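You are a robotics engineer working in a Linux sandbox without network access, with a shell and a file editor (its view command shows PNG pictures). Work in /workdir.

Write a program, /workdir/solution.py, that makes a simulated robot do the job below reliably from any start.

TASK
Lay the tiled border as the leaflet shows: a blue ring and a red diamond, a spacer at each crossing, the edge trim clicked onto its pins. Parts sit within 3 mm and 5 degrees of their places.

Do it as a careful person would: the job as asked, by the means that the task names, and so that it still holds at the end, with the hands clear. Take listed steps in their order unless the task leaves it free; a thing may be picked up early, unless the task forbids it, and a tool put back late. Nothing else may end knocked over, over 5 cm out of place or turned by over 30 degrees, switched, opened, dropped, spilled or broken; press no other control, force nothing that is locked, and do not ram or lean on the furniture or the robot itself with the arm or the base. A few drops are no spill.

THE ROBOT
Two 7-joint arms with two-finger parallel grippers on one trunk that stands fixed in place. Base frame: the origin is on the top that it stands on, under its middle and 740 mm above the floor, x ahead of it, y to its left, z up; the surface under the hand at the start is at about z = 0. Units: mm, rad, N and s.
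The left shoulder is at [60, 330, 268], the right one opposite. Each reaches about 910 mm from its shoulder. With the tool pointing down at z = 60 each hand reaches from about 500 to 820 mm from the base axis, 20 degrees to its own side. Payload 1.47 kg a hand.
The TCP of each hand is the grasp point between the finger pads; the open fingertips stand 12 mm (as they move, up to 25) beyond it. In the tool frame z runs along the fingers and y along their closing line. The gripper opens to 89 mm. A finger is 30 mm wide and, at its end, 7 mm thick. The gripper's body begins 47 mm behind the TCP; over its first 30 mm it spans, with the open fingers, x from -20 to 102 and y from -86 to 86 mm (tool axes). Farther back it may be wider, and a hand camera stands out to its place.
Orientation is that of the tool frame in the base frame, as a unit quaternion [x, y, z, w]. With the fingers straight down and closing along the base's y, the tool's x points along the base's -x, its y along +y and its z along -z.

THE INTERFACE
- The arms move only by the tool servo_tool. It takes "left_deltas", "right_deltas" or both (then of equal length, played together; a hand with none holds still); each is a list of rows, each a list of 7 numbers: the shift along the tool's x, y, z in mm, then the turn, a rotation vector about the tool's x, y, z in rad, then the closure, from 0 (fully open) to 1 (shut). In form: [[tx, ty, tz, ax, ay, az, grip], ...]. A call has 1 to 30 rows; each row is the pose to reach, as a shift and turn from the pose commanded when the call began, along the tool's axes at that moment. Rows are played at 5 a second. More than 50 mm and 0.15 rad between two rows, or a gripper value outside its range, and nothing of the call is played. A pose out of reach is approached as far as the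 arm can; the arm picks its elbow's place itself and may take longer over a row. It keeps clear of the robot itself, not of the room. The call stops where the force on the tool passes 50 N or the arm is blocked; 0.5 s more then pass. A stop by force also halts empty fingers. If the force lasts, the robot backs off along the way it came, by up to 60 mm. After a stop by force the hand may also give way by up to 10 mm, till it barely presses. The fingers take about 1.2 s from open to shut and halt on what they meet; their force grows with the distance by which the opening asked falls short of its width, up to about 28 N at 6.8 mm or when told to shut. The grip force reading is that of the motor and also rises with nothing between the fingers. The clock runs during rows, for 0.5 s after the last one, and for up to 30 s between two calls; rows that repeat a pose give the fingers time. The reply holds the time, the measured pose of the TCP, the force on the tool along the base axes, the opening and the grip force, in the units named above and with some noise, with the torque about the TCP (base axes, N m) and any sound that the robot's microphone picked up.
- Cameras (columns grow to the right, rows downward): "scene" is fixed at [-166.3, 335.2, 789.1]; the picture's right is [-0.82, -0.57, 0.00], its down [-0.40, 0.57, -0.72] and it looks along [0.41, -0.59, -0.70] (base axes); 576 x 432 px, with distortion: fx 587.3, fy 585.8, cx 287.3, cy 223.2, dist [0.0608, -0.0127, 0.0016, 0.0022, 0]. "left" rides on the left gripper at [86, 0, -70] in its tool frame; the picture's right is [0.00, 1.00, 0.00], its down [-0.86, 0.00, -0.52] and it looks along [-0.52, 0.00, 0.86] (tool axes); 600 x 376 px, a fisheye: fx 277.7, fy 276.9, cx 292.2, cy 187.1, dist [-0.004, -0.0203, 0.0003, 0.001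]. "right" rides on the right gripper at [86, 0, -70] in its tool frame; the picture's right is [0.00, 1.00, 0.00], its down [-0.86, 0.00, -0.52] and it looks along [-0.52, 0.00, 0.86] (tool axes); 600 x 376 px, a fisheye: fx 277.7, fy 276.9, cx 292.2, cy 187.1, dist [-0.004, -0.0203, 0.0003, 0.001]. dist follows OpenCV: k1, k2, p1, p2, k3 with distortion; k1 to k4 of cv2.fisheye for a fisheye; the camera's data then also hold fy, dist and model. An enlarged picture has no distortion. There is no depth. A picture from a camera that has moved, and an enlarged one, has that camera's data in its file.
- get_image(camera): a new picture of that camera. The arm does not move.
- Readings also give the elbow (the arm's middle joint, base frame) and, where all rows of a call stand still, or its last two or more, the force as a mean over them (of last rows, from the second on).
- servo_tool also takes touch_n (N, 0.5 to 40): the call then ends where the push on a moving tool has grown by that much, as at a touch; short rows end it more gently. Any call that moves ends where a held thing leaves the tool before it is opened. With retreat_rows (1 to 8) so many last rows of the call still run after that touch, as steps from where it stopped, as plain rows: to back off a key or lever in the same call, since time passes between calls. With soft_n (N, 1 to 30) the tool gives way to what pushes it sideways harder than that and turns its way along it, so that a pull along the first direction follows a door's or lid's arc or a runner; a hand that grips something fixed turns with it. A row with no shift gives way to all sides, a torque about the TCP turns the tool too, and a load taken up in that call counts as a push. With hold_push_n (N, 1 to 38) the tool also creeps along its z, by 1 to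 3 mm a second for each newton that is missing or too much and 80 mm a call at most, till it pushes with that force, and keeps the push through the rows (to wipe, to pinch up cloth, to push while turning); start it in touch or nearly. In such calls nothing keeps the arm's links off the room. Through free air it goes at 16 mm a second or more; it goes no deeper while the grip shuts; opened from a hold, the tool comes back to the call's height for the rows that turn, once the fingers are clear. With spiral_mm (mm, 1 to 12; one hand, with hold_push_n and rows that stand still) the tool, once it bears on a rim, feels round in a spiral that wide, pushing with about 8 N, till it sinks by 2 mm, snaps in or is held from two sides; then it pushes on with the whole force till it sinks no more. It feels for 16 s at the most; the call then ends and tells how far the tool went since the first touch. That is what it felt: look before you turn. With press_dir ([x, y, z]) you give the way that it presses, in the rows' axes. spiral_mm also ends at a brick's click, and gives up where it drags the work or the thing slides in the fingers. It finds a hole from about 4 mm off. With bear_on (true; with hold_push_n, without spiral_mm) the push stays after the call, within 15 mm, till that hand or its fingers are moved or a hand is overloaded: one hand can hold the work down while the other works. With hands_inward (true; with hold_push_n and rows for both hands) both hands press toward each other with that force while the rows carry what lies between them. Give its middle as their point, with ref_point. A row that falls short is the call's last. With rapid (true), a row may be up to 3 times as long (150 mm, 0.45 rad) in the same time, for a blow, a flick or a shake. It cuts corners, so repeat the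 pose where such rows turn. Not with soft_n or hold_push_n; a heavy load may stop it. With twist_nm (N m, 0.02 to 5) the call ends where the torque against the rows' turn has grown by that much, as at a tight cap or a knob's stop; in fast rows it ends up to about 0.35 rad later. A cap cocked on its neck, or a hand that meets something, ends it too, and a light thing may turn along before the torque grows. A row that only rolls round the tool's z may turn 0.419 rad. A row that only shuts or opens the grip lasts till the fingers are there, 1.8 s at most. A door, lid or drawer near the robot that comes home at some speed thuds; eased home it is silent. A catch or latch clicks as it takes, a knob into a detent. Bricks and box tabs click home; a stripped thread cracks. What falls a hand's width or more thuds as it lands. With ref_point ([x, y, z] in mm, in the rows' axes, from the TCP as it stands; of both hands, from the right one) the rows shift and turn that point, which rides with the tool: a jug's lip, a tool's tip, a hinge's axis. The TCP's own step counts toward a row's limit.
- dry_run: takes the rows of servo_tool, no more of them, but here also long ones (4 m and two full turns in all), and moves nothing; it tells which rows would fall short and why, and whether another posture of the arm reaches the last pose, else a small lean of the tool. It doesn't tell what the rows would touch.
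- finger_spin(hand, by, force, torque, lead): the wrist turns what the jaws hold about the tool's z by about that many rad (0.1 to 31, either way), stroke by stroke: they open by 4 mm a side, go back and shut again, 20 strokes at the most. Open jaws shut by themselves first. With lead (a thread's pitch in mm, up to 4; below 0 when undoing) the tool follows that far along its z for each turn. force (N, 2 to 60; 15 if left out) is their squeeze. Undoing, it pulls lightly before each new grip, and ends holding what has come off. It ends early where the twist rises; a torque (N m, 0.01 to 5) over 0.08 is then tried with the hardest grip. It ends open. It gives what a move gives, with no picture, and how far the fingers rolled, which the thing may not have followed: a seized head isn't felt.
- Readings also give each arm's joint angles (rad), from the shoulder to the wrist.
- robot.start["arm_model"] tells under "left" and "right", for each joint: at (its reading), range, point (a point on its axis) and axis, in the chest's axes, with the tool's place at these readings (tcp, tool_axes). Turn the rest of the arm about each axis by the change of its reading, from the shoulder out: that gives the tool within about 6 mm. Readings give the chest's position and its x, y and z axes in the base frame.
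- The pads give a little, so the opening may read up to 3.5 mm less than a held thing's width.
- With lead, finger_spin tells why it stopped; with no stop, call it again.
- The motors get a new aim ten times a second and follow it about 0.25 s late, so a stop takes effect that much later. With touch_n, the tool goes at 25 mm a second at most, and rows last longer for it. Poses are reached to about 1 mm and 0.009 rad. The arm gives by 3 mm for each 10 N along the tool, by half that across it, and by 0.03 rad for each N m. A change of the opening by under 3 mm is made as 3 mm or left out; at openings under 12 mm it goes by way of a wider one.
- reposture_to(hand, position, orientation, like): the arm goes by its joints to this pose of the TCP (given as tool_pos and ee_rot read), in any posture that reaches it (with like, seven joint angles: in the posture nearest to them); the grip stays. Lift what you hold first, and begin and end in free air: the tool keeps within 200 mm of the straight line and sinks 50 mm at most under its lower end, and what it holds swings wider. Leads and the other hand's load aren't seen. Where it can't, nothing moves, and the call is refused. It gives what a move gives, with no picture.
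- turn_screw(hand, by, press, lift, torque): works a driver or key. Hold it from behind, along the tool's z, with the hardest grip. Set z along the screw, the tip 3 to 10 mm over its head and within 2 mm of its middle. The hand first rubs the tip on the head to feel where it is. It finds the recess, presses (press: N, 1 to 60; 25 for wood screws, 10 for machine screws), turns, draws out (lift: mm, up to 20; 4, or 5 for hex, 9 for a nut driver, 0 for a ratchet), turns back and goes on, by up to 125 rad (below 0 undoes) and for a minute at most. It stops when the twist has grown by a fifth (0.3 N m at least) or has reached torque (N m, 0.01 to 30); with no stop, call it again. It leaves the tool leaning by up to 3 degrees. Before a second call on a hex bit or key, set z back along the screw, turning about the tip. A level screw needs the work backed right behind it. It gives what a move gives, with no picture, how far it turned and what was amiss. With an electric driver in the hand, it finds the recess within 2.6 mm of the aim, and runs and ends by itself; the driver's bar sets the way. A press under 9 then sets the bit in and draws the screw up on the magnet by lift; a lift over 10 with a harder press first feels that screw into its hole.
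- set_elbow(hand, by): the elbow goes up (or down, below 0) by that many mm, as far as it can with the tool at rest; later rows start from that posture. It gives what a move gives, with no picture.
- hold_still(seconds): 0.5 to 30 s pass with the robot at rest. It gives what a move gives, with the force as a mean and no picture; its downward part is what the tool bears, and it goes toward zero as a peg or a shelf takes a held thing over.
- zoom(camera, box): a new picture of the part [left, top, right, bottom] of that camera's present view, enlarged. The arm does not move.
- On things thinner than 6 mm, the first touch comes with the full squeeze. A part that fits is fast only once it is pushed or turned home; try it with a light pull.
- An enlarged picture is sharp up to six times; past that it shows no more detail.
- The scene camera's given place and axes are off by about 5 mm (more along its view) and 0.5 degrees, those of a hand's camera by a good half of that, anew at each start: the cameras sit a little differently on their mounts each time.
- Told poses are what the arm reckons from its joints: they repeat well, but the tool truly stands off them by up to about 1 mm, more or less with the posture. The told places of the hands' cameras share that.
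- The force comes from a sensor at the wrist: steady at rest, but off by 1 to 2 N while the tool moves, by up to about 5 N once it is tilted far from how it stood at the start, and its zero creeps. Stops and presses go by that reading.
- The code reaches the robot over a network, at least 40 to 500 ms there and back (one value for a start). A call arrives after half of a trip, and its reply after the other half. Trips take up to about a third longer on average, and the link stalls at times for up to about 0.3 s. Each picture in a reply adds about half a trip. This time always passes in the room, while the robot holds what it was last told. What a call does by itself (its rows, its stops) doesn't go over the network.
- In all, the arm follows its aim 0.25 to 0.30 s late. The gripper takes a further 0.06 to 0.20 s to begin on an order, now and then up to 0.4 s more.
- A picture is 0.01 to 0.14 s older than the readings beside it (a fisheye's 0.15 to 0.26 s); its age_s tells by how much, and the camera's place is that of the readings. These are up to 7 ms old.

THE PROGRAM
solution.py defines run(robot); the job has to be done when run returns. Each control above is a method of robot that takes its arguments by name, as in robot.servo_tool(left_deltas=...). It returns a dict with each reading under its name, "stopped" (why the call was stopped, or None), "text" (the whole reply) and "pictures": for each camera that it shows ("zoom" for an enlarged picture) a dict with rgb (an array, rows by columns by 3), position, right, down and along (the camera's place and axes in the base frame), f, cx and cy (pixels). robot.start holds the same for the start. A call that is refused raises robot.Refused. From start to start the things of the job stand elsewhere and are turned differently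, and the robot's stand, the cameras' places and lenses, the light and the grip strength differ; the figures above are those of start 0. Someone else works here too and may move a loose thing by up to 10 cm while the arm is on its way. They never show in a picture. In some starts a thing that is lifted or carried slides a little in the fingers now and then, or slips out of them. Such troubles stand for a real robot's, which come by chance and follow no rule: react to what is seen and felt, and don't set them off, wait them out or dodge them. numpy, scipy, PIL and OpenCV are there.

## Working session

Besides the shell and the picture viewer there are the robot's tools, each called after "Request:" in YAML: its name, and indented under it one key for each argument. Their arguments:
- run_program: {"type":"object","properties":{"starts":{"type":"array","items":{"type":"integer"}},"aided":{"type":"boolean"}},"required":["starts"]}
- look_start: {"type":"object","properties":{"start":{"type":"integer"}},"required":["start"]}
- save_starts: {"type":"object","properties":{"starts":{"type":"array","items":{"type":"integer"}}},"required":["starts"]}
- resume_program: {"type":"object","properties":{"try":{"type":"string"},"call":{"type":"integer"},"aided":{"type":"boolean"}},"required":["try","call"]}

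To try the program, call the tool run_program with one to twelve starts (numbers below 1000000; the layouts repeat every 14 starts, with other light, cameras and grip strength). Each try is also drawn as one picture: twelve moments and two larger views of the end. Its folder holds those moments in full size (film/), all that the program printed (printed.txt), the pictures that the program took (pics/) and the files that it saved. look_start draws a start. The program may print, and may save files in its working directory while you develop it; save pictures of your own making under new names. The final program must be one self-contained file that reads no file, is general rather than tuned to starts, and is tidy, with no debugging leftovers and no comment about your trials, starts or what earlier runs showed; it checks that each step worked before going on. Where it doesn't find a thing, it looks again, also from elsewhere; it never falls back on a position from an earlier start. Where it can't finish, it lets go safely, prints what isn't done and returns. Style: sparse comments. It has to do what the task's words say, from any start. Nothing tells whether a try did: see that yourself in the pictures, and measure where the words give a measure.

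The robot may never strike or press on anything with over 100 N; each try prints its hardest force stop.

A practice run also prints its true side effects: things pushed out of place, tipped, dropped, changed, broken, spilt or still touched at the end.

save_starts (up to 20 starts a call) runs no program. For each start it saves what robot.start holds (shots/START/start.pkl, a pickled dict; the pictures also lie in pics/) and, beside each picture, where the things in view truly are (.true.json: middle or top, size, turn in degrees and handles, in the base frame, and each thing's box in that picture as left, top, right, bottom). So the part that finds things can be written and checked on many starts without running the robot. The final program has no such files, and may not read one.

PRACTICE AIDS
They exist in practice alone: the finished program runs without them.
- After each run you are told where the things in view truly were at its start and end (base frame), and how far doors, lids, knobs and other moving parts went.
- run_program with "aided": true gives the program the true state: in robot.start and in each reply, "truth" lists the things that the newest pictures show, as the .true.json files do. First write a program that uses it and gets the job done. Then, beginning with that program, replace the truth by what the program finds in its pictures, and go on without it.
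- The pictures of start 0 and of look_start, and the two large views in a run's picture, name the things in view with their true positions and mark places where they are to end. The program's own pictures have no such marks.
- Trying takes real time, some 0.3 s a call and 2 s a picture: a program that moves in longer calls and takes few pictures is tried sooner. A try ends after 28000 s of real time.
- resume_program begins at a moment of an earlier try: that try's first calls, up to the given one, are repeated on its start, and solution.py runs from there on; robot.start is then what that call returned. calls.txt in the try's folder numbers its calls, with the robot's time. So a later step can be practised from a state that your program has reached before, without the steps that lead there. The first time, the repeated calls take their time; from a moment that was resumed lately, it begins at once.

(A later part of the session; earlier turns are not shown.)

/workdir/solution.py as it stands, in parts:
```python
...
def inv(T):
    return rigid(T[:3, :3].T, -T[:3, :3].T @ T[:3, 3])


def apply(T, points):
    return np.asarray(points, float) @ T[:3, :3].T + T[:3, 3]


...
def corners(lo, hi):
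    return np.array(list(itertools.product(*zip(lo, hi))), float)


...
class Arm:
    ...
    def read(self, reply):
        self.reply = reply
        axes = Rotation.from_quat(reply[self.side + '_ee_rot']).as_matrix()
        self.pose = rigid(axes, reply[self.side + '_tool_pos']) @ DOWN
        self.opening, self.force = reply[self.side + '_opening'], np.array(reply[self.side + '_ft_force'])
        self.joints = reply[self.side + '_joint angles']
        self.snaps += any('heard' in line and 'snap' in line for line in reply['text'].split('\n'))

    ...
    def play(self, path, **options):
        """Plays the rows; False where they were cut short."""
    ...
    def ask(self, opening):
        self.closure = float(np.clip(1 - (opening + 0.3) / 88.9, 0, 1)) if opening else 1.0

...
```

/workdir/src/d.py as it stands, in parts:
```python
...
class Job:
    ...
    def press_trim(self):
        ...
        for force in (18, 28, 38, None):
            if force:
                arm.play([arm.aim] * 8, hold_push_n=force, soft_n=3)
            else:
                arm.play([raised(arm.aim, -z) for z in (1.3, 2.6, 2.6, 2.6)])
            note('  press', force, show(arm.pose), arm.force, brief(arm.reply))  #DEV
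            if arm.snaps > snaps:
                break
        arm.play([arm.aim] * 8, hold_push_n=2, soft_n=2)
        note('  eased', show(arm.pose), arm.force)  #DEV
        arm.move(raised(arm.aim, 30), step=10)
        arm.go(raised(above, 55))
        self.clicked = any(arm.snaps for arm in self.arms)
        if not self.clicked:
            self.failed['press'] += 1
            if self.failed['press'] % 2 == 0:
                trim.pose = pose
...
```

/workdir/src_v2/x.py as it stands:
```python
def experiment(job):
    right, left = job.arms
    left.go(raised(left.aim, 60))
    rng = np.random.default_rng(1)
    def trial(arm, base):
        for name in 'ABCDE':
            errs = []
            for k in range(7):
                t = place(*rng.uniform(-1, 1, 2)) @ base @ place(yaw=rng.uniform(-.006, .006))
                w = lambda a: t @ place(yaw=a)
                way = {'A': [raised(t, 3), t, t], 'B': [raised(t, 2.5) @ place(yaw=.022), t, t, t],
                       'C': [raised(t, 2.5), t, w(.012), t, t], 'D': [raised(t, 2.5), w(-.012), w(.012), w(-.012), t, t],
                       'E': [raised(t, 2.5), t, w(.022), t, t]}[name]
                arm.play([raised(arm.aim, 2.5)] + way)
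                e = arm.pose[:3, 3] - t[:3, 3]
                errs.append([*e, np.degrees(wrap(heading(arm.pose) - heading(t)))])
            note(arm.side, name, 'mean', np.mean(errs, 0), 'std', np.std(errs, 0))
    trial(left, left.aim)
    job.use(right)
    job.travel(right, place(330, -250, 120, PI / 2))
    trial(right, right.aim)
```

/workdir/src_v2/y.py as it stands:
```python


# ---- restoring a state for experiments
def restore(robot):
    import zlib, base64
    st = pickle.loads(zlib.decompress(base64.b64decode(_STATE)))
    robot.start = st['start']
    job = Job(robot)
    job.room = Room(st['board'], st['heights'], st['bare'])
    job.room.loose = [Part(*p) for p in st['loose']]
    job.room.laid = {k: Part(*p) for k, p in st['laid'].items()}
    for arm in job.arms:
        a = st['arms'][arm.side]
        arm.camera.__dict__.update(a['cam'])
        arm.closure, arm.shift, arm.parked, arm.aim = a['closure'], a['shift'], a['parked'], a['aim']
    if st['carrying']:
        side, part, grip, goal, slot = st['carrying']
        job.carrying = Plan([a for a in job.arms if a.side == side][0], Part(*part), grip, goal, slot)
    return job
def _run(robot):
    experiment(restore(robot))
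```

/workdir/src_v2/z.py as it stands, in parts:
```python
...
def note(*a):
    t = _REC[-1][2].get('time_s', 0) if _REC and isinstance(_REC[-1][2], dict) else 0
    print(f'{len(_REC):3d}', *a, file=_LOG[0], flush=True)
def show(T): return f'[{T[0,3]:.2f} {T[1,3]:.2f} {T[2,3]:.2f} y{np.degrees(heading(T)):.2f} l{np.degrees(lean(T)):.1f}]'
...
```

```bash
cd /workdir; cp -r src src_v3; for s in 37 38 39 33; do echo == $s; grep -E "TROUBLE|END|Error|REFUSED|HEARD|lost|stock| cut |untwist|touch|press|wiggle|eased|left|trim " runs/019_start$s/log.txt | cut -c1-230; done
```

```text
== 37
 15 board left [305.08 -229.94 0.00 y0.18 l0.0] [ 0.16  1.56 -5.57  0.18  0.13 -0.16]
 30 stock r(297,-50) b(408,-38) r(274,-454) b(362,-516) r(395,-394) b(278,33) r(373,101) b(189,-448) s(154,54) s(176,-38) s(244,-35) t(155,-280)
105   HEARD heard: thud | stopped in row 9 (right hand): the held thing left the tool; the commanded pose is now the measured one
105   cut right [387.60 -427.60 157.50 y-158.10 l0.6] aim [348.56 -231.36 158.14 y105.67 l0.0] [0.0, 0.1, -0.1] heard: thud | stopped in row 9 (right hand): the held thing left the tool; the commanded pose is now the measured one
105 TROUBLE the right arm was stopped on its way 
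112   lost blue 16 [382.35 -462.99 15.62 y-143.39 l0.2] 1.0
152   cut right [276.30 -310.80 90.10 y-179.54 l0.3] aim [277.14 -310.54 67.64 y-179.10 l0.0] [-0.2, 0.3, 0.1] stopped in row 20 (right hand): the held thing left the tool; the commanded pose is now the measured one
152 TROUBLE the right arm was stopped on its way 
161   lost red 69 [198.22 -362.99 22.50 y-90.92 l16.9] 1.0
239   cut right [378.50 -360.80 113.20 y127.69 l0.2] aim [288.07 -277.03 113.14 y-113.73 l0.0] [-0.1, -0.2, 0.1] stopped in row 5 (right hand): the held thing left the tool; the commanded pose is now the measured one
239 TROUBLE the right arm was stopped on its way 
247   lost red 72 [391.68 -383.27 16.24 y120.39 l0.6] 1.0
372   cut right [168.20 -36.70 76.60 y151.76 l0.5] aim [168.96 -36.59 75.90 y151.81 l0.0] [-0.2, 0.4, 0.4] stopped in row 3 (right hand): the held thing left the tool; the commanded pose is now the measured one
372 TROUBLE the right arm was stopped on its way 
381   lost spacer 32 [175.19 -39.87 25.67 y16.97 l0.8] 0.95
411   cut right [298.90 -181.40 75.20 y-134.97 l0.3] aim [299.91 -182.91 72.90 y-135.36 l0.0] [0.3, 0.5, 0.4] stopped in row 6 (right hand): the held thing left the tool; the commanded pose is now the measured one
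411 TROUBLE the right arm was stopped on its way 
420   lost spacer 32 [282.43 -22.86 4.32 y82.30 l106.0] 0.98
442   lost spacer 32 [263.20 -3.66 25.62 y-16.11 l1.5] 0.97
477 plan right trim [155.42 -280.00 16.00 y0.22 l0.0] pick [155.28 -243.61 32.21 y-89.78 l26.9] -> None [180.00 -205.71 16.00 y0.22 l0.0]
481   spot trim [154.60 -281.97 16.00 y0.17 l0.0] 0.97 moved 2.1
493 plan right trim [180.00 -205.71 16.00 y0.22 l0.0] pick [179.81 -155.71 35.64 y-89.78 l0.0] -> trim [245.04 -230.68 34.40 y-0.36 l0.0]
496   spot trim [179.64 -205.46 16.00 y0.32 l0.0] 0.90 moved 0.4
509   down, left 1.2 [245.60 -181.10 55.10 y-90.32 l0.3] [ 0.1 -0.5 -0.3]
510   wiggle, left -0.6 [245.60 -181.20 53.30 y-90.32 l0.3] [-0.1 -1.3 -0.5]
515   trim [-0.25 -0.30 1.20 y0.19 l0.0] 0.98
517   touch 1.1
518   press 18 [246.10 -231.60 53.00 y-90.32 l0.2] [-2.2  1.  17.5] 
519   HEARD heard: snap
519   press 28 [245.70 -231.30 52.10 y-90.32 l0.1] [-3.2 -0.2 28.4] heard: snap
520   cut right [239.60 -233.40 52.40 y-90.16 l0.9] aim [245.64 -231.39 53.30 y-90.47 l0.2] [-0.2, 0.1, 1.3] 
520   eased [239.60 -233.40 52.40 y-90.16 l0.9] [-0.2  0.1  1.3]
529   inspect trim [-0.13 -0.10 -0.10 y0.05 l0.4] 0.87
532 END sim [712.4] real 794 cpu 27 {'servo_tool': (323, 657), 'get_image': (10, 8), 'zoom': (82, 62), 'dry_run': (113, 31), 'set_elbow': (4, 4)}
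== 38
 15 board left [305.30 -230.17 0.00 y0.10 l0.0] [-0.16  1.8  -2.46  0.14 -0.16 -0.35]
 30 stock r(306,-12) r(300,-457) b(375,-52) r(413,47) r(397,-473) b(202,-519) b(186,-444) b(293,92) s(105,-123) s(137,-18) s(223,14) t(158,-268)
154 plan left red [412.56 47.28 16.00 y-79.37 l0.0] pick [412.56 47.28 33.14 y-79.37 l0.0] -> (1, 0) [278.63 -311.34 28.00 y0.13 l0.0]
158   elbow left [ 12.  114.9] [86.0, 220.1, 543.1]
176 dry left 11 left hand would fall short: row 1, 2 (row 1: the arm would meet the other arm; short by 19.0 mm and 0.0 rad; another posture of the arm reaches the last pose)
178   cut left [318.70 251.80 326.10 y90.00 l0.4] aim [320.00 250.00 330.00 y90.00 l0.0] [-0.2, 0.1, -0.1] 
180   untwist left [-1.965, 0.887, 2.601, 2.323, -0.403, 1.621, -0.78] [0.326, -0.71, -0.021, 2.354, -0.012, 1.497, -1.262] [320.10 250.10 329.90 y89.84 l0.2] 
329 plan right trim [157.52 -268.03 16.00 y0.87 l0.0] pick [157.01 -234.42 31.76 y-89.13 l20.1] -> None [180.00 -205.71 16.00 y0.87 l0.0]
332   spot trim [156.99 -267.91 16.00 y0.97 l0.0] 0.95 moved 0.5
344 plan right trim [180.00 -205.71 16.00 y0.87 l0.0] pick [179.24 -155.72 35.64 y-89.13 l0.0] -> trim [245.85 -231.51 34.40 y0.13 l0.0]
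347   spot trim [180.75 -205.95 16.00 y0.72 l0.0] 0.89 moved 0.8
362   down, left 1.1 [245.60 -180.10 55.00 y-89.51 l0.5] [0.3 0.5 1.2]
363   wiggle, left -0.6 [245.70 -180.40 53.30 y-89.84 l0.0] [-0.8 -0.1 -1.1]
368   trim [-0.72 -0.59 1.34 y0.36 l0.0] 1.00
370   touch 1.7
371   HEARD heard: snap
371   press 18 [247.30 -230.30 52.40 y-90.16 l0.2] [-2.2 -0.6 17.5] heard: snap
372   eased [244.60 -231.30 52.60 y-90.32 l0.2] [1.8 0.8 2.3]
381   inspect trim [-0.58 -0.25 0.18 y-0.03 l0.2] 0.96
383 END sim [592.8] real 657 cpu 18 {'servo_tool': (238, 535), 'get_image': (10, 9), 'zoom': (59, 53), 'dry_run': (74, 31), 'set_elbow': (1, 1), 'reposture_to': (1, 3)}
== 39
 15 board left [304.83 -230.41 0.00 y0.02 l0.0] [ 0.79 -0.37  0.6   0.19  0.17 -0.04]
 17   elbow left [-100.9  252. ] [-96.0, 325.0, 521.0]
 31 stock r(273,-11) b(396,-33) r(270,-458) r(406,65) r(400,-467) b(190,-427) b(276,84) b(325,-542) s(101,-38) s(153,-70) s(166,-1) t(170,-235)
116   cut right [343.70 -144.60 67.50 y90.00 l0.7] aim [332.90 -204.10 65.14 y89.80 l0.0] [0.4, 0.2, 0.4] stopped in row 8 (right hand): the held thing left the tool; the commanded pose is now the measured one
116 TROUBLE the right arm was stopped on its way 
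125   lost blue 35 [349.65 -72.90 21.37 y103.81 l12.9] 1.0
153   cut right [325.20 -539.40 67.80 y-102.02 l0.3] aim [347.39 -231.00 68.14 y105.14 l0.0] [0.3, -0.1, 0.1] stopped in row 1 (right hand): the held thing left the tool; the commanded pose is now the measured one
153 TROUBLE the right arm was stopped on its way 
162   lost blue 19 [323.53 -542.99 15.35 y-98.78 l0.5] 1.0
173   cut right [359.60 -29.10 68.50 y103.65 l0.0] aim [360.01 -29.51 68.14 y103.61 l0.0] [0.1, -0.1, 0.2] stopped in row 3 (right hand): the held thing left the tool; the commanded pose is now the measured one
173 TROUBLE the right arm was stopped on its way 
182   lost blue 33 [361.65 -30.77 14.99 y102.89 l1.0] 1.0
245   cut right [331.30 -82.20 68.70 y-99.33 l0.2] aim [283.72 -145.50 68.14 y-8.14 l0.0] [0.1, -0.4, 0.0] stopped in row 9 (right hand): the held thing left the tool; the commanded pose is now the measured one
245 TROUBLE the right arm was stopped on its way 
254   lost blue 34 [340.20 -57.84 15.68 y150.73 l0.8] 1.0
288   cut right [268.40 -257.00 65.40 y-90.40 l0.1] aim [269.46 -257.24 65.14 y-90.20 l0.0] [0.1, -0.4, 0.0] stopped in row 6 (right hand): the held thing left the tool; the commanded pose is now the measured one
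288 TROUBLE the right arm was stopped on its way 
297   lost red 72 [264.97 -256.94 27.89 y-74.39 l0.7] 1.0
504 plan right trim [169.98 -234.77 16.00 y-2.24 l0.0] pick [172.63 -166.82 35.64 y-92.24 l0.0] -> trim [246.45 -230.44 34.40 y-0.20 l0.0]
507   spot trim [169.08 -235.34 16.00 y-2.62 l0.0] 0.99 moved 1.1
521   down, left 1.6 [246.40 -161.90 55.60 y-90.16 l0.5] [ 0.3 -0.7  0.6]
522   wiggle, left -0.0 [246.20 -161.50 54.00 y-90.16 l0.6] [-1.2 -1.5 -0.5]
527   trim [-0.39 -0.18 1.36 y0.02 l0.1] 1.00
529   touch 1.5
530   HEARD heard: snap
530   press 18 [247.60 -231.10 52.20 y-90.40 l0.3] [-0.3  0.6 15.1] heard: snap
531   eased [246.00 -232.00 52.30 y-90.49 l0.3] [ 0.4 -0.4  0.7]
540   inspect trim [-0.19 -0.12 -0.07 y0.06 l0.4] 0.94
543 END sim [798.7] real 886 cpu 25 {'servo_tool': (338, 724), 'get_image': (9, 9), 'zoom': (84, 77), 'set_elbow': (4, 4), 'dry_run': (108, 42)}
== 33
 15 board left [304.51 -228.92 0.00 y-0.10 l0.0] [-0.88  3.55  2.52 -0.13  0.28  0.11]
 17   untwist left [-1.682, 1.04, 2.499, 2.306, -0.553, 1.745, -0.579] [0.326, -0.712, -0.021, 2.356, -0.012, 1.497, -1.258] [319.80 250.50 329.50 y90.16 l0.2] 
 31 stock r(278,-24) b(379,-24) r(396,50) b(227,-495) r(283,-408) r(379,-420) b(289,94) b(176,-416) s(112,24) s(138,-49) s(193,-95) t(180,-256)
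163   cut right [300.30 23.20 69.30 y-146.06 l0.5] aim [291.12 -105.45 68.14 y-39.99 l0.0] [-0.5, -0.4, 0.2] stopped in row 7 (right hand): the held thing left the tool; the commanded pose is now the measured one
163 TROUBLE the right arm was stopped on its way 
176   lost blue 16 [298.93 46.57 16.37 y103.10 l0.9] 1.0
213   cut right [355.30 -353.70 68.20 y145.09 l0.1] aim [287.14 -269.18 68.14 y-113.71 l0.0] [-0.6, -0.3, 0.3] stopped in row 8 (right hand): the held thing left the tool; the commanded pose is now the measured one
213 TROUBLE the right arm was stopped on its way 
222   lost red 72 [379.44 -377.28 23.99 y124.96 l21.1] 1.0
288   cut right [195.10 -418.60 65.50 y163.54 l20.0] aim [247.61 -414.63 61.88 y163.56 l20.1] [0.2, -0.2, 0.2] stopped in row 1 (right hand): the held thing left the tool; the commanded pose is now the measured one
288 TROUBLE the right arm was stopped on its way 
297   lost blue 16 [175.33 -412.85 16.41 y168.83 l1.0] 1.0
423 plan right trim [179.75 -256.31 16.00 y-5.29 l0.0] pick [186.02 -188.60 35.64 y-95.29 l0.0] -> trim [244.74 -229.04 34.40 y0.07 l0.0]
426   spot trim [178.29 -256.76 16.00 y-5.24 l0.0] 1.00 moved 1.5
441   down, left 0.4 [245.20 -160.60 54.60 y-90.16 l0.4] [-0.8 -1.8  2.9]
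442   wiggle, left -0.9 [245.30 -160.60 53.30 y-90.16 l0.5] [-0.1 -0.4  0. ]
447   trim [-1.08 -0.06 1.92 y0.19 l0.2] 0.97
449   touch 1.5
450   press 18 [245.50 -229.90 53.60 y-90.16 l0.0] [-1.9  0.  15.6] 
451   HEARD heard: snap
451   press 28 [245.00 -230.60 52.40 y-90.16 l0.2] [-2.2  0.9 27. ] heard: snap
452   eased [242.20 -231.10 52.60 y-90.08 l0.3] [-0.4 -0.1  0.7]
461   inspect trim [-0.59 -0.05 -0.06 y-0.05 l0.6] 0.96
464 END sim [627.3] real 695 cpu 21 {'servo_tool': (287, 573), 'get_image': (9, 7), 'zoom': (73, 56), 'reposture_to': (1, 3), 'dry_run': (90, 25), 'set_elbow': (4, 4)}
```

View /workdir/runs/019_start39/film.png

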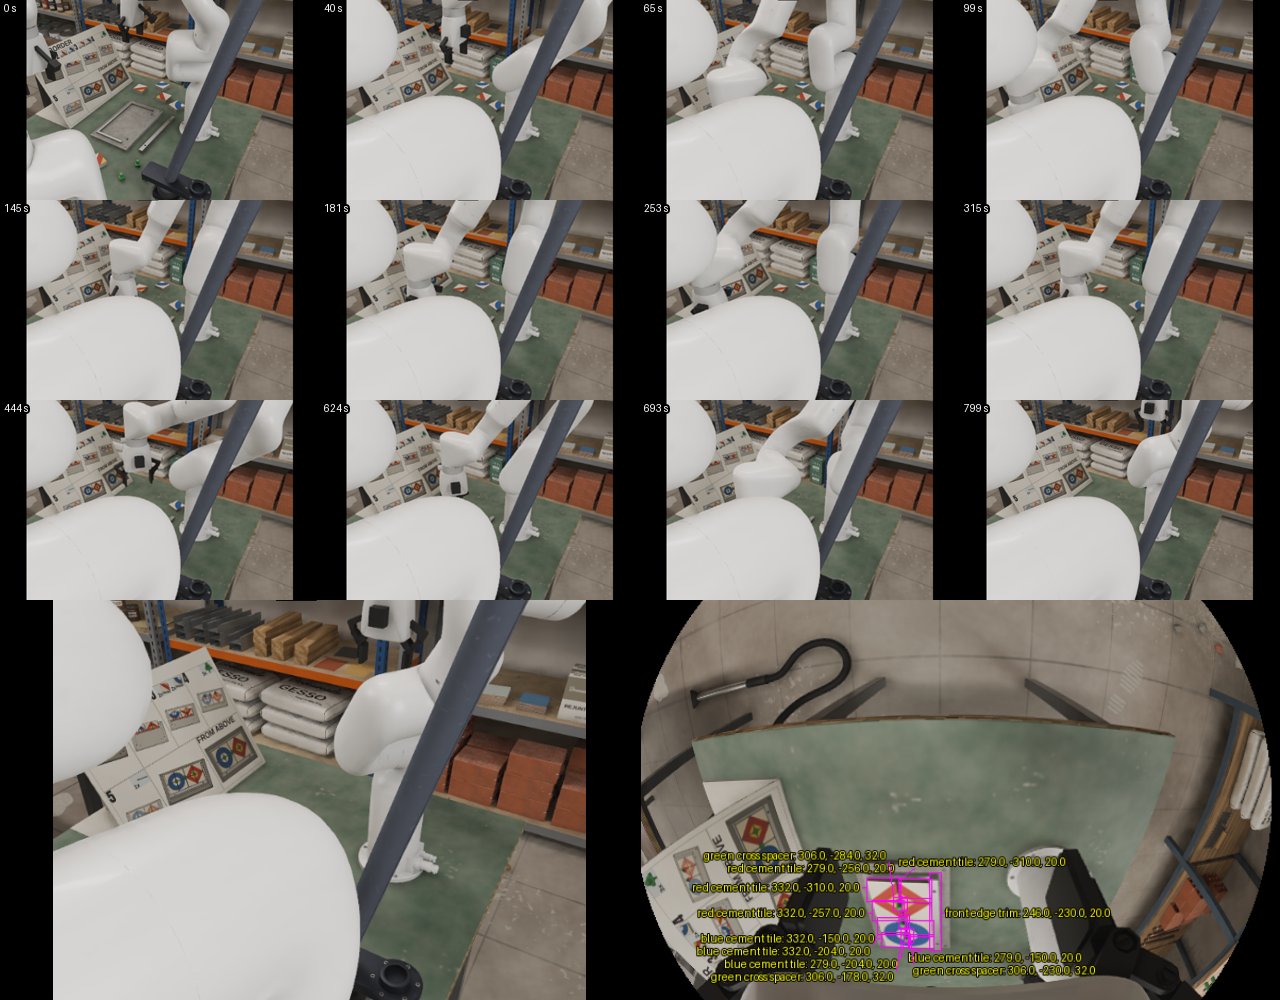

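```bash
cd /workdir; cat > src/w.py <<'EOF'


# ---- fault injection (development only)
import random
_DROP = {'blue': 0.035, 'red': 0.035, 'spacer': 0.06, 'trim': 0.12}
_LEFT = {'blue': 3, 'red': 3, 'spacer': 5, 'trim': 4}
_JOB = [None]
_init, _play = Job.__init__, Arm.play
def _job_init(self, robot):
    _init(self, robot); _JOB[0] = self
def _faulty(self, path, **options):
    job = _JOB[0]; plan = job and job.carrying
    if plan and plan.arm is self and not options and self.opening > plan.width - 4 and _LEFT[plan.part.kind]:
        kind = plan.part.kind
        for k, pose in enumerate(path):
            low = apply(pose @ inv(plan.grip), corners(plan.part.lo, plan.part.hi))[:, 2].min()
            if low > 27 and random.random() < _DROP[kind]:
                _LEFT[kind] -= 1
                path = (path + [path[-1]] * 3)[:k + 3]
                rows = self.rows(path)
                self.ask(plan.width + 8)
                for row in rows[self.side + '_deltas'][k:]: row[6] = self.closure
                self.read(self.robot.servo_tool(**rows)); self.aim = self.pose
                note('INJECT', kind, show(pose @ inv(plan.grip)))
                self.ask(0); _play(self, [self.aim] * 3)
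                return False
    return _play(self, path, **options)
Job.__init__, Arm.play = _job_init, _faulty
EOF
cat > build.sh <<'EOF'
#!/bin/bash
cd /workdir
if [ "$1" = final ]; then cat src/[abcd].py | grep -v '#DEV' > solution.py
elif [ "$1" = exp ]; then cat src/[abcd].py src/z.py src/state.py src/y.py src/x.py > solution.py
elif [ "$1" = drop ]; then cat src/[abcd].py src/z.py src/w.py > solution.py
elif [ "$1" = expdrop ]; then cat src/[abcd].py src/z.py src/w.py src/state.py src/y.py src/x.py > solution.py
else cat src/[abcd].py src/z.py > solution.py; fi
python3 -m py_compile solution.py && wc -l solution.py
EOF
python3 - <<'EOF'
import re
p='/workdir/src/d.py'; s=open(p).read()
s=s.replace("arm.play([arm.aim] * 8, hold_push_n=2, soft_n=2)","arm.play([arm.aim] * 6, hold_push_n=2, soft_n=4)")
open(p,'w').write(s)
EOF
./build.sh drop
```

```text
1794 solution.py
```

Request:
run_program:
  starts: [42,43,44,45,46,47]

```text
start 42: the program ran to its end; ended at 1552 s after 1080 calls; force stops 0; side effects: none; picture: runs/020_start42/film.png
truly, at the start (base frame, mm): blue cement tile middle [381.0, -54.0, 8.0], turned -10.0 degrees; blue cement tile middle [215.0, -500.0, 8.0], turned -68.0 degrees; blue cement tile middle [271.0, 63.0, 8.0], turned 74.0 degrees; blue cement tile middle [194.0, -414.0, 8.0], turned -179.0 degrees; red cement tile middle [402.0, -422.0, 8.0], turned 85.0 degrees; red cement tile middle [289.0, -38.0, 8.0], turned 157.0 degrees; red cement tile middle [285.0, -420.0, 8.0], turned -2.0 degrees; red cement tile middle [383.0, 71.0, 8.0], turned -107.0 degrees; green cross spacer middle [143.0, -113.0, 13.0], turned -90.0 degrees; green cross spacer middle [117.0, -57.0, 13.0], turned -96.0 degrees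; green cross spacer middle [215.0, -47.0, 13.0], turned -63.0 degrees; front edge trim middle [189.0, -198.0, 8.0], turned -94.0 degrees; leaflet middle [562.0, -228.0, 133.0], turned -92.0 degrees; chrome cover dome middle [275.0, 190.0, 12.0], turned -90.0 degrees
truly, at the end (base frame, mm): blue cement tile middle [332.0, -203.0, 20.0], turned 90.0 degrees; blue cement tile middle [278.0, -150.0, 20.0], turned -90.0 degrees; blue cement tile middle [332.0, -150.0, 20.0], turned -180.0 degrees; blue cement tile middle [278.0, -203.0, 20.0], turned 0.0 degrees; red cement tile middle [278.0, -257.0, 20.0], turned -90.0 degrees; red cement tile middle [332.0, -310.0, 20.0], turned 90.0 degrees; red cement tile middle [278.0, -309.0, 20.0], turned 0.0 degrees; red cement tile middle [332.0, -257.0, 20.0], turned 180.0 degrees; green cross spacer middle [306.0, -177.0, 32.0], turned -90.0 degrees; green cross spacer middle [306.0, -230.0, 32.0], turned -89.0 degrees; green cross spacer middle [305.0, -283.0, 32.0], turned -90.0 degrees; front edge trim middle [134.0, -116.0, 7.0], turned -92.0 degrees; red handwheel middle [360.0, 230.0, 11.0], turned -90.0 degrees; chrome cover dome middle [275.0, 190.0, 12.0], turned -90.0 degrees; brass bonnet middle [190.0, 205.0, 29.0], turned -90.0 degrees; leaflet middle [564.0, 475.0, 133.0], turned -90.0 degrees
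Setback: the right arm was stopped on its way
Setback: the right arm was stopped on its way
Setback: the right arm was stopped on its way
Setback: the right arm was stopped on its way
Setback: the right arm was stopped on its way
Setback: the right arm was stopped on its way
Setback: the fingers met something
Setback: the right arm was stopped on its way
Setback: the right arm was stopped on its way
Setback: a part is not where it was
Setback: the right arm was stopped on its way
Setback: the right arm was stopped on its way
Setback: the right arm was stopped on its way
Setback: a part was not found
Setback: a part is out of reach
Setback: a part was not found
Setback: the right arm was stopped on its way
Setback: a part is not where it was
Setback: a part is not where it was
Setback: a part is not where it was
Setback: a part is not where it was
Setback: a part is not where it was
Not done: the trim, the last check

start 43: the program ran to its end; ended at 1282 s after 917 calls; force stops 0; side effects: none; picture: runs/020_start43/film.png
truly, at the start (base frame, mm): blue cement tile middle [373.0, -44.0, 8.0], turned 1.0 degrees; blue cement tile middle [370.0, -543.0, 8.0], turned -89.0 degrees; blue cement tile middle [288.0, 73.0, 8.0], turned 82.0 degrees; blue cement tile middle [219.0, -443.0, 8.0], turned -177.0 degrees; red cement tile middle [373.0, -466.0, 8.0], turned 86.0 degrees; red cement tile middle [266.0, -6.0, 8.0], turned 176.0 degrees; red cement tile middle [294.0, -430.0, 8.0], turned 1.0 degrees; red cement tile middle [385.0, 53.0, 8.0], turned -94.0 degrees; green cross spacer middle [202.0, -70.0, 13.0], turned -54.0 degrees; green cross spacer middle [107.0, -22.0, 13.0], turned -75.0 degrees; green cross spacer middle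 [143.0, 91.0, 13.0], turned -64.0 degrees; front edge trim middle [196.0, -228.0, 8.0], turned -90.0 degrees; leaflet middle [533.0, -273.0, 133.0], turned -91.0 degrees; red handwheel middle [360.0, 230.0, 11.0], turned -90.0 degrees; chrome cover dome middle [275.0, 190.0, 12.0], turned -90.0 degrees
truly, at the end (base frame, mm): blue cement tile middle [332.0, -150.0, 20.0], turned -180.0 degrees; blue cement tile middle [278.0, -150.0, 20.0], turned -90.0 degrees; blue cement tile middle [332.0, -203.0, 20.0], turned 90.0 degrees; blue cement tile middle [278.0, -203.0, 20.0], turned 0.0 degrees; red cement tile middle [279.0, -310.0, 20.0], turned 0.0 degrees; red cement tile middle [332.0, -310.0, 20.0], turned 90.0 degrees; red cement tile middle [332.0, -257.0, 20.0], turned 180.0 degrees; red cement tile middle [278.0, -257.0, 20.0], turned -90.0 degrees; green cross spacer middle [306.0, -284.0, 32.0], turned -90.0 degrees; green cross spacer middle [306.0, -177.0, 32.0], turned -90.0 degrees; green cross spacer middle [306.0, -230.0, 32.0], turned -89.0 degrees; front edge trim middle [226.0, -231.0, 19.0], turned -90.0 degrees; red handwheel middle [360.0, 230.0, 11.0], turned -90.0 degrees; chrome cover dome middle [275.0, 190.0, 12.0], turned -90.0 degrees; blue index button middle [270.0, 275.0, 7.0], turned -90.0 degrees; brass bonnet middle [190.0, 205.0, 29.0], turned -90.0 degrees
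Setback: the right arm was stopped on its way
Setback: the right arm was stopped on its way
Setback: the right arm was stopped on its way
Setback: the grip missed
Setback: the right arm was stopped on its way
Setback: the right arm was stopped on its way
Setback: the left arm was stopped on its way
Setback: the right arm was stopped on its way
Setback: the right arm was stopped on its way
Setback: the right arm was stopped on its way
Setback: the right arm was stopped on its way
Setback: the right arm was stopped on its way
Setback: the right arm was stopped on its way
Setback: the right arm was stopped on its way
Setback: the right arm was stopped on its way
Setback: the right arm was stopped on its way
Setback: a part was not found
Setback: a part was not found
Setback: a part is out of reach
Setback: a part was not found
Not done: the trim, the last check

start 44: the program ran to its end; ended at 938 s after 739 calls; force stops 0; side effects: none; picture: runs/020_start44/film.png
truly, at the start (base frame, mm): blue cement tile middle [378.0, -57.0, 8.0], turned 2.0 degrees; blue cement tile middle [316.0, -514.0, 8.0], turned -85.0 degrees; blue cement tile middle [273.0, 37.0, 8.0], turned 99.0 degrees; blue cement tile middle [220.0, -417.0, 8.0], turned -151.0 degrees; red cement tile middle [405.0, -435.0, 8.0], turned 101.0 degrees; red cement tile middle [290.0, -48.0, 8.0], turned 172.0 degrees; red cement tile middle [298.0, -432.0, 8.0], turned 4.0 degrees; red cement tile middle [370.0, 91.0, 8.0], turned -105.0 degrees; green cross spacer middle [180.0, -58.0, 13.0], turned -106.0 degrees; green cross spacer middle [110.0, -80.0, 13.0], turned -85.0 degrees; green cross spacer middle [205.0, 109.0, 13.0], turned -76.0 degrees; front edge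 trim middle [166.0, -216.0, 8.0], turned -87.0 degrees; leaflet middle [551.0, -165.0, 133.0], turned -84.0 degrees; chrome cover dome middle [275.0, 190.0, 12.0], turned -90.0 degrees; red handwheel middle [360.0, 230.0, 11.0], turned -90.0 degrees; brass bonnet middle [190.0, 205.0, 29.0], turned -90.0 degrees
truly, at the end (base frame, mm): blue cement tile middle [278.0, -150.0, 20.0], turned -90.0 degrees; blue cement tile middle [332.0, -150.0, 20.0], turned 180.0 degrees; blue cement tile middle [332.0, -203.0, 20.0], turned 90.0 degrees; blue cement tile middle [278.0, -203.0, 20.0], turned 0.0 degrees; red cement tile middle [279.0, -310.0, 20.0], turned 0.0 degrees; red cement tile middle [332.0, -310.0, 20.0], turned 90.0 degrees; red cement tile middle [332.0, -257.0, 20.0], turned 179.0 degrees; red cement tile middle [278.0, -257.0, 20.0], turned -90.0 degrees; green cross spacer middle [212.0, -56.0, 13.0], turned 61.0 degrees; green cross spacer middle [200.0, -121.0, 8.0], turned 32.0 degrees; green cross spacer middle [205.0, 109.0, 13.0], turned -76.0 degrees; front edge trim middle [166.0, -216.0, 8.0], turned -87.0 degrees; chrome cover dome middle [275.0, 190.0, 12.0], turned -90.0 degrees; blue index button middle [270.0, 275.0, 7.0], turned -90.0 degrees; brass bonnet middle [190.0, 205.0, 29.0], turned -90.0 degrees; leaflet middle [564.0, 475.0, 133.0], turned -90.0 degrees
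Setback: the right arm was stopped on its way
Setback: the right arm was stopped on its way
Setback: a part is not where it was
Setback: the right arm was stopped on its way
Setback: the right arm was stopped on its way
Setback: the right arm was stopped on its way
Setback: the right arm was stopped on its way
Setback: the right arm was stopped on its way
Setback: the right arm was stopped on its way
Setback: the right arm was stopped on its way
Setback: the right arm was stopped on its way
Setback: the right arm was stopped on its way
Not done: 3 spacers, the trim, the last check

start 45: the program ran to its end; ended at 1019 s after 643 calls; force stops 0; side effects: none; picture: runs/020_start45/film.png
truly, at the start (base frame, mm): blue cement tile middle [390.0, -40.0, 8.0], turned 3.0 degrees; blue cement tile middle [305.0, -509.0, 8.0], turned -86.0 degrees; blue cement tile middle [314.0, 79.0, 8.0], turned 104.0 degrees; blue cement tile middle [219.0, -467.0, 8.0], turned -179.0 degrees; red cement tile middle [379.0, -453.0, 8.0], turned 73.0 degrees; red cement tile middle [283.0, -1.0, 8.0], turned 176.0 degrees; red cement tile middle [292.0, -410.0, 8.0], turned -7.0 degrees; red cement tile middle [447.0, 53.0, 8.0], turned -59.0 degrees; green cross spacer middle [227.0, -61.0, 13.0], turned -90.0 degrees; green cross spacer middle [159.0, 33.0, 13.0], turned -106.0 degrees; green cross spacer middle [75.0, -66.0, 13.0], turned -75.0 degrees; front edge trim middle [169.0, -177.0, 8.0], turned -86.0 degrees; leaflet middle [531.0, -225.0, 133.0], turned -90.0 degrees; chrome cover dome middle [275.0, 190.0, 12.0], turned -90.0 degrees; red handwheel middle [360.0, 230.0, 11.0], turned -90.0 degrees; brass bonnet middle [190.0, 205.0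, 29.0], turned -90.0 degrees
truly, at the end (base frame, mm): blue cement tile middle [332.0, -203.0, 20.0], turned 90.0 degrees; blue cement tile middle [278.0, -150.0, 20.0], turned -90.0 degrees; blue cement tile middle [350.0, -67.0, 14.0], turned 147.0 degrees; blue cement tile middle [332.0, -150.0, 20.0], turned 180.0 degrees; red cement tile middle [332.0, -310.0, 20.0], turned 90.0 degrees; red cement tile middle [279.0, -310.0, 20.0], turned 0.0 degrees; red cement tile middle [332.0, -256.0, 20.0], turned 180.0 degrees; red cement tile middle [278.0, -256.0, 20.0], turned -90.0 degrees; green cross spacer middle [227.0, -61.0, 13.0], turned -90.0 degrees; green cross spacer middle [159.0, 33.0, 13.0], turned -106.0 degrees; green cross spacer middle [75.0, -66.0, 13.0], turned -75.0 degrees; front edge trim middle [169.0, -177.0, 8.0], turned -86.0 degrees; red handwheel middle [360.0, 230.0, 11.0], turned -90.0 degrees; chrome cover dome middle [275.0, 190.0, 12.0], turned -90.0 degrees; brass bonnet middle [190.0, 205.0, 29.0], turned -90.0 degrees; leaflet middle [564.0, 475.0, 133.0], turned -90.0 degrees
Setback: the right arm was stopped on its way
Setback: the right arm was stopped on its way
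Setback: the right arm was stopped on its way
Setback: the right arm was stopped on its way
Setback: the right arm was stopped on its way
Setback: the right arm was stopped on its way
Setback: the right arm was stopped on its way
Setback: the right arm was stopped on its way
Setback: a part was not found
Setback: a part was not found
Setback: a part was not found
Setback: a part was not found
Setback: a part was not found
Setback: a part was not found
Not done: 1 tiles, 3 spacers, the trim, the last check

start 46: the program ran to its end; ended at 1313 s after 876 calls; force stops 0; side effects: none; picture: runs/020_start46/film.png
truly, at the start (base frame, mm): blue cement tile middle [429.0, -94.0, 8.0], turned 18.0 degrees; blue cement tile middle [413.0, -586.0, 8.0], turned -76.0 degrees; blue cement tile middle [368.0, -16.0, 8.0], turned 89.0 degrees; blue cement tile middle [238.0, -504.0, 8.0], turned -165.0 degrees; red cement tile middle [443.0, -458.0, 8.0], turned 90.0 degrees; red cement tile middle [333.0, -97.0, 8.0], turned -169.0 degrees; red cement tile middle [337.0, -498.0, 8.0], turned -27.0 degrees; red cement tile middle [579.0, -60.0, 8.0], turned -93.0 degrees; green cross spacer middle [262.0, -119.0, 13.0], turned -68.0 degrees; green cross spacer middle [184.0, -106.0, 13.0], turned -54.0 degrees; green cross spacer middle [155.0, -6.0, 13.0], turned -50.0 degrees; front edge trim middle [178.0, -249.0, 8.0], turned -80.0 degrees; chrome cover dome middle [325.0, 140.0, 12.0], turned -90.0 degrees; leaflet middle [601.0, -320.0, 133.0], turned -95.0 degrees; red handwheel middle [410.0, 180.0, 11.0], turned -90.0 degrees; brass bonnet middle [240.0, 155.0, 29.0], turned -90.0 degrees
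truly, at the end (base frame, mm): blue cement tile middle [382.0, -200.0, 20.0], turned 180.0 degrees; blue cement tile middle [382.0, -253.0, 20.0], turned 90.0 degrees; blue cement tile middle [328.0, -200.0, 20.0], turned -90.0 degrees; blue cement tile middle [328.0, -253.0, 20.0], turned 0.0 degrees; red cement tile middle [329.0, -360.0, 20.0], turned 0.0 degrees; red cement tile middle [382.0, -306.0, 20.0], turned 180.0 degrees; red cement tile middle [382.0, -360.0, 20.0], turned 90.0 degrees; red cement tile middle [328.0, -307.0, 20.0], turned -90.0 degrees; green cross spacer middle [355.0, -279.0, 32.0], turned -90.0 degrees; green cross spacer middle [356.0, -333.0, 32.0], turned -90.0 degrees; green cross spacer middle [355.0, -227.0, 32.0], turned -90.0 degrees; front edge trim middle [296.0, -280.0, 20.0], turned -90.0 degrees; blue index button middle [320.0, 225.0, 7.0], turned -90.0 degrees; chrome cover dome middle [325.0, 140.0, 12.0], turned -90.0 degrees; red handwheel middle [410.0, 180.0, 11.0], turned -90.0 degrees; brass bonnet middle [240.0, 155.0, 29.0], turned -90.0 degrees
Setback: the right arm was stopped on its way
Setback: the right arm was stopped on its way
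Setback: the right arm was stopped on its way
Setback: the right arm was stopped on its way
Setback: the right arm was stopped on its way
Setback: the right arm was stopped on its way
Setback: a part is out of reach
Setback: a part is out of reach
Setback: the right arm was stopped on its way
Setback: the right arm was stopped on its way
Setback: the right arm was stopped on its way
Setback: the right arm was stopped on its way
Setback: the right arm was stopped on its way
Setback: the right arm was stopped on its way
Setback: the right arm was stopped on its way
Setback: the right arm was stopped on its way
Setback: the grip missed
Setback: the grip missed
Setback: the grip missed
Setback: the grip missed
Setback: the grip missed
Setback: the grip missed
Setback: the grip missed
Setback: the grip missed
Setback: the left arm was stopped on its way
Setback: a part is out of reach
The border is laid.

start 47: the program ran to its end; ended at 1237 s after 879 calls; force stops 0; side effects: none; picture: runs/020_start47/film.png
truly, at the start (base frame, mm): blue cement tile middle [379.0, -25.0, 8.0], turned -8.0 degrees; blue cement tile middle [227.0, -496.0, 8.0], turned -103.0 degrees; blue cement tile middle [289.0, 92.0, 8.0], turned 70.0 degrees; blue cement tile middle [176.0, -417.0, 8.0], turned 164.0 degrees; red cement tile middle [380.0, -421.0, 8.0], turned 88.0 degrees; red cement tile middle [278.0, -26.0, 8.0], turned 164.0 degrees; red cement tile middle [282.0, -409.0, 8.0], turned -14.0 degrees; red cement tile middle [396.0, 49.0, 8.0], turned -91.0 degrees; green cross spacer middle [192.0, -96.0, 13.0], turned -101.0 degrees; green cross spacer middle [137.0, -52.0, 13.0], turned -69.0 degrees; green cross spacer middle [109.0, 23.0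, 13.0], turned -92.0 degrees; front edge trim middle [180.0, -258.0, 8.0], turned -95.0 degrees; leaflet middle [560.0, -195.0, 133.0], turned -93.0 degrees; chrome cover dome middle [275.0, 190.0, 12.0], turned -90.0 degrees; red handwheel middle [360.0, 230.0, 11.0], turned -90.0 degrees; brass bonnet middle [190.0, 205.0, 29.0], turned -90.0 degrees
truly, at the end (base frame, mm): blue cement tile middle [332.0, -150.0, 20.0], turned -179.0 degrees; blue cement tile middle [332.0, -203.0, 20.0], turned 90.0 degrees; blue cement tile middle [278.0, -150.0, 20.0], turned -90.0 degrees; blue cement tile middle [279.0, -204.0, 20.0], turned 0.0 degrees; red cement tile middle [278.0, -310.0, 20.0], turned 0.0 degrees; red cement tile middle [332.0, -257.0, 20.0], turned 180.0 degrees; red cement tile middle [332.0, -310.0, 20.0], turned 90.0 degrees; red cement tile middle [279.0, -257.0, 20.0], turned -91.0 degrees; green cross spacer middle [306.0, -284.0, 32.0], turned -90.0 degrees; green cross spacer middle [306.0, -177.0, 32.0], turned -90.0 degrees; green cross spacer middle [306.0, -231.0, 32.0], turned 0.0 degrees; front edge trim middle [229.0, -230.0, 19.0], turned -91.0 degrees; red handwheel middle [360.0, 230.0, 11.0], turned -90.0 degrees; chrome cover dome middle [275.0, 190.0, 12.0], turned -90.0 degrees; blue index button middle [270.0, 275.0, 7.0], turned -90.0 degrees; brass bonnet middle [190.0, 205.0, 29.0], turned -90.0 degrees
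Setback: the right arm was stopped on its way
Setback: the right arm was stopped on its way
Setback: the right arm was stopped on its way
Setback: the right arm was stopped on its way
Setback: the right arm was stopped on its way
Setback: the right arm was stopped on its way
Setback: the right arm was stopped on its way
Setback: the right arm was stopped on its way
Setback: the right arm was stopped on its way
Setback: the right arm was stopped on its way
Setback: the right arm was stopped on its way
Setback: the right arm was stopped on its way
Setback: a part is out of reach
Setback: a part was not found
Setback: a part was not found
Setback: a part was not found
Setback: a part was not found
Not done: the trim, the last check
```

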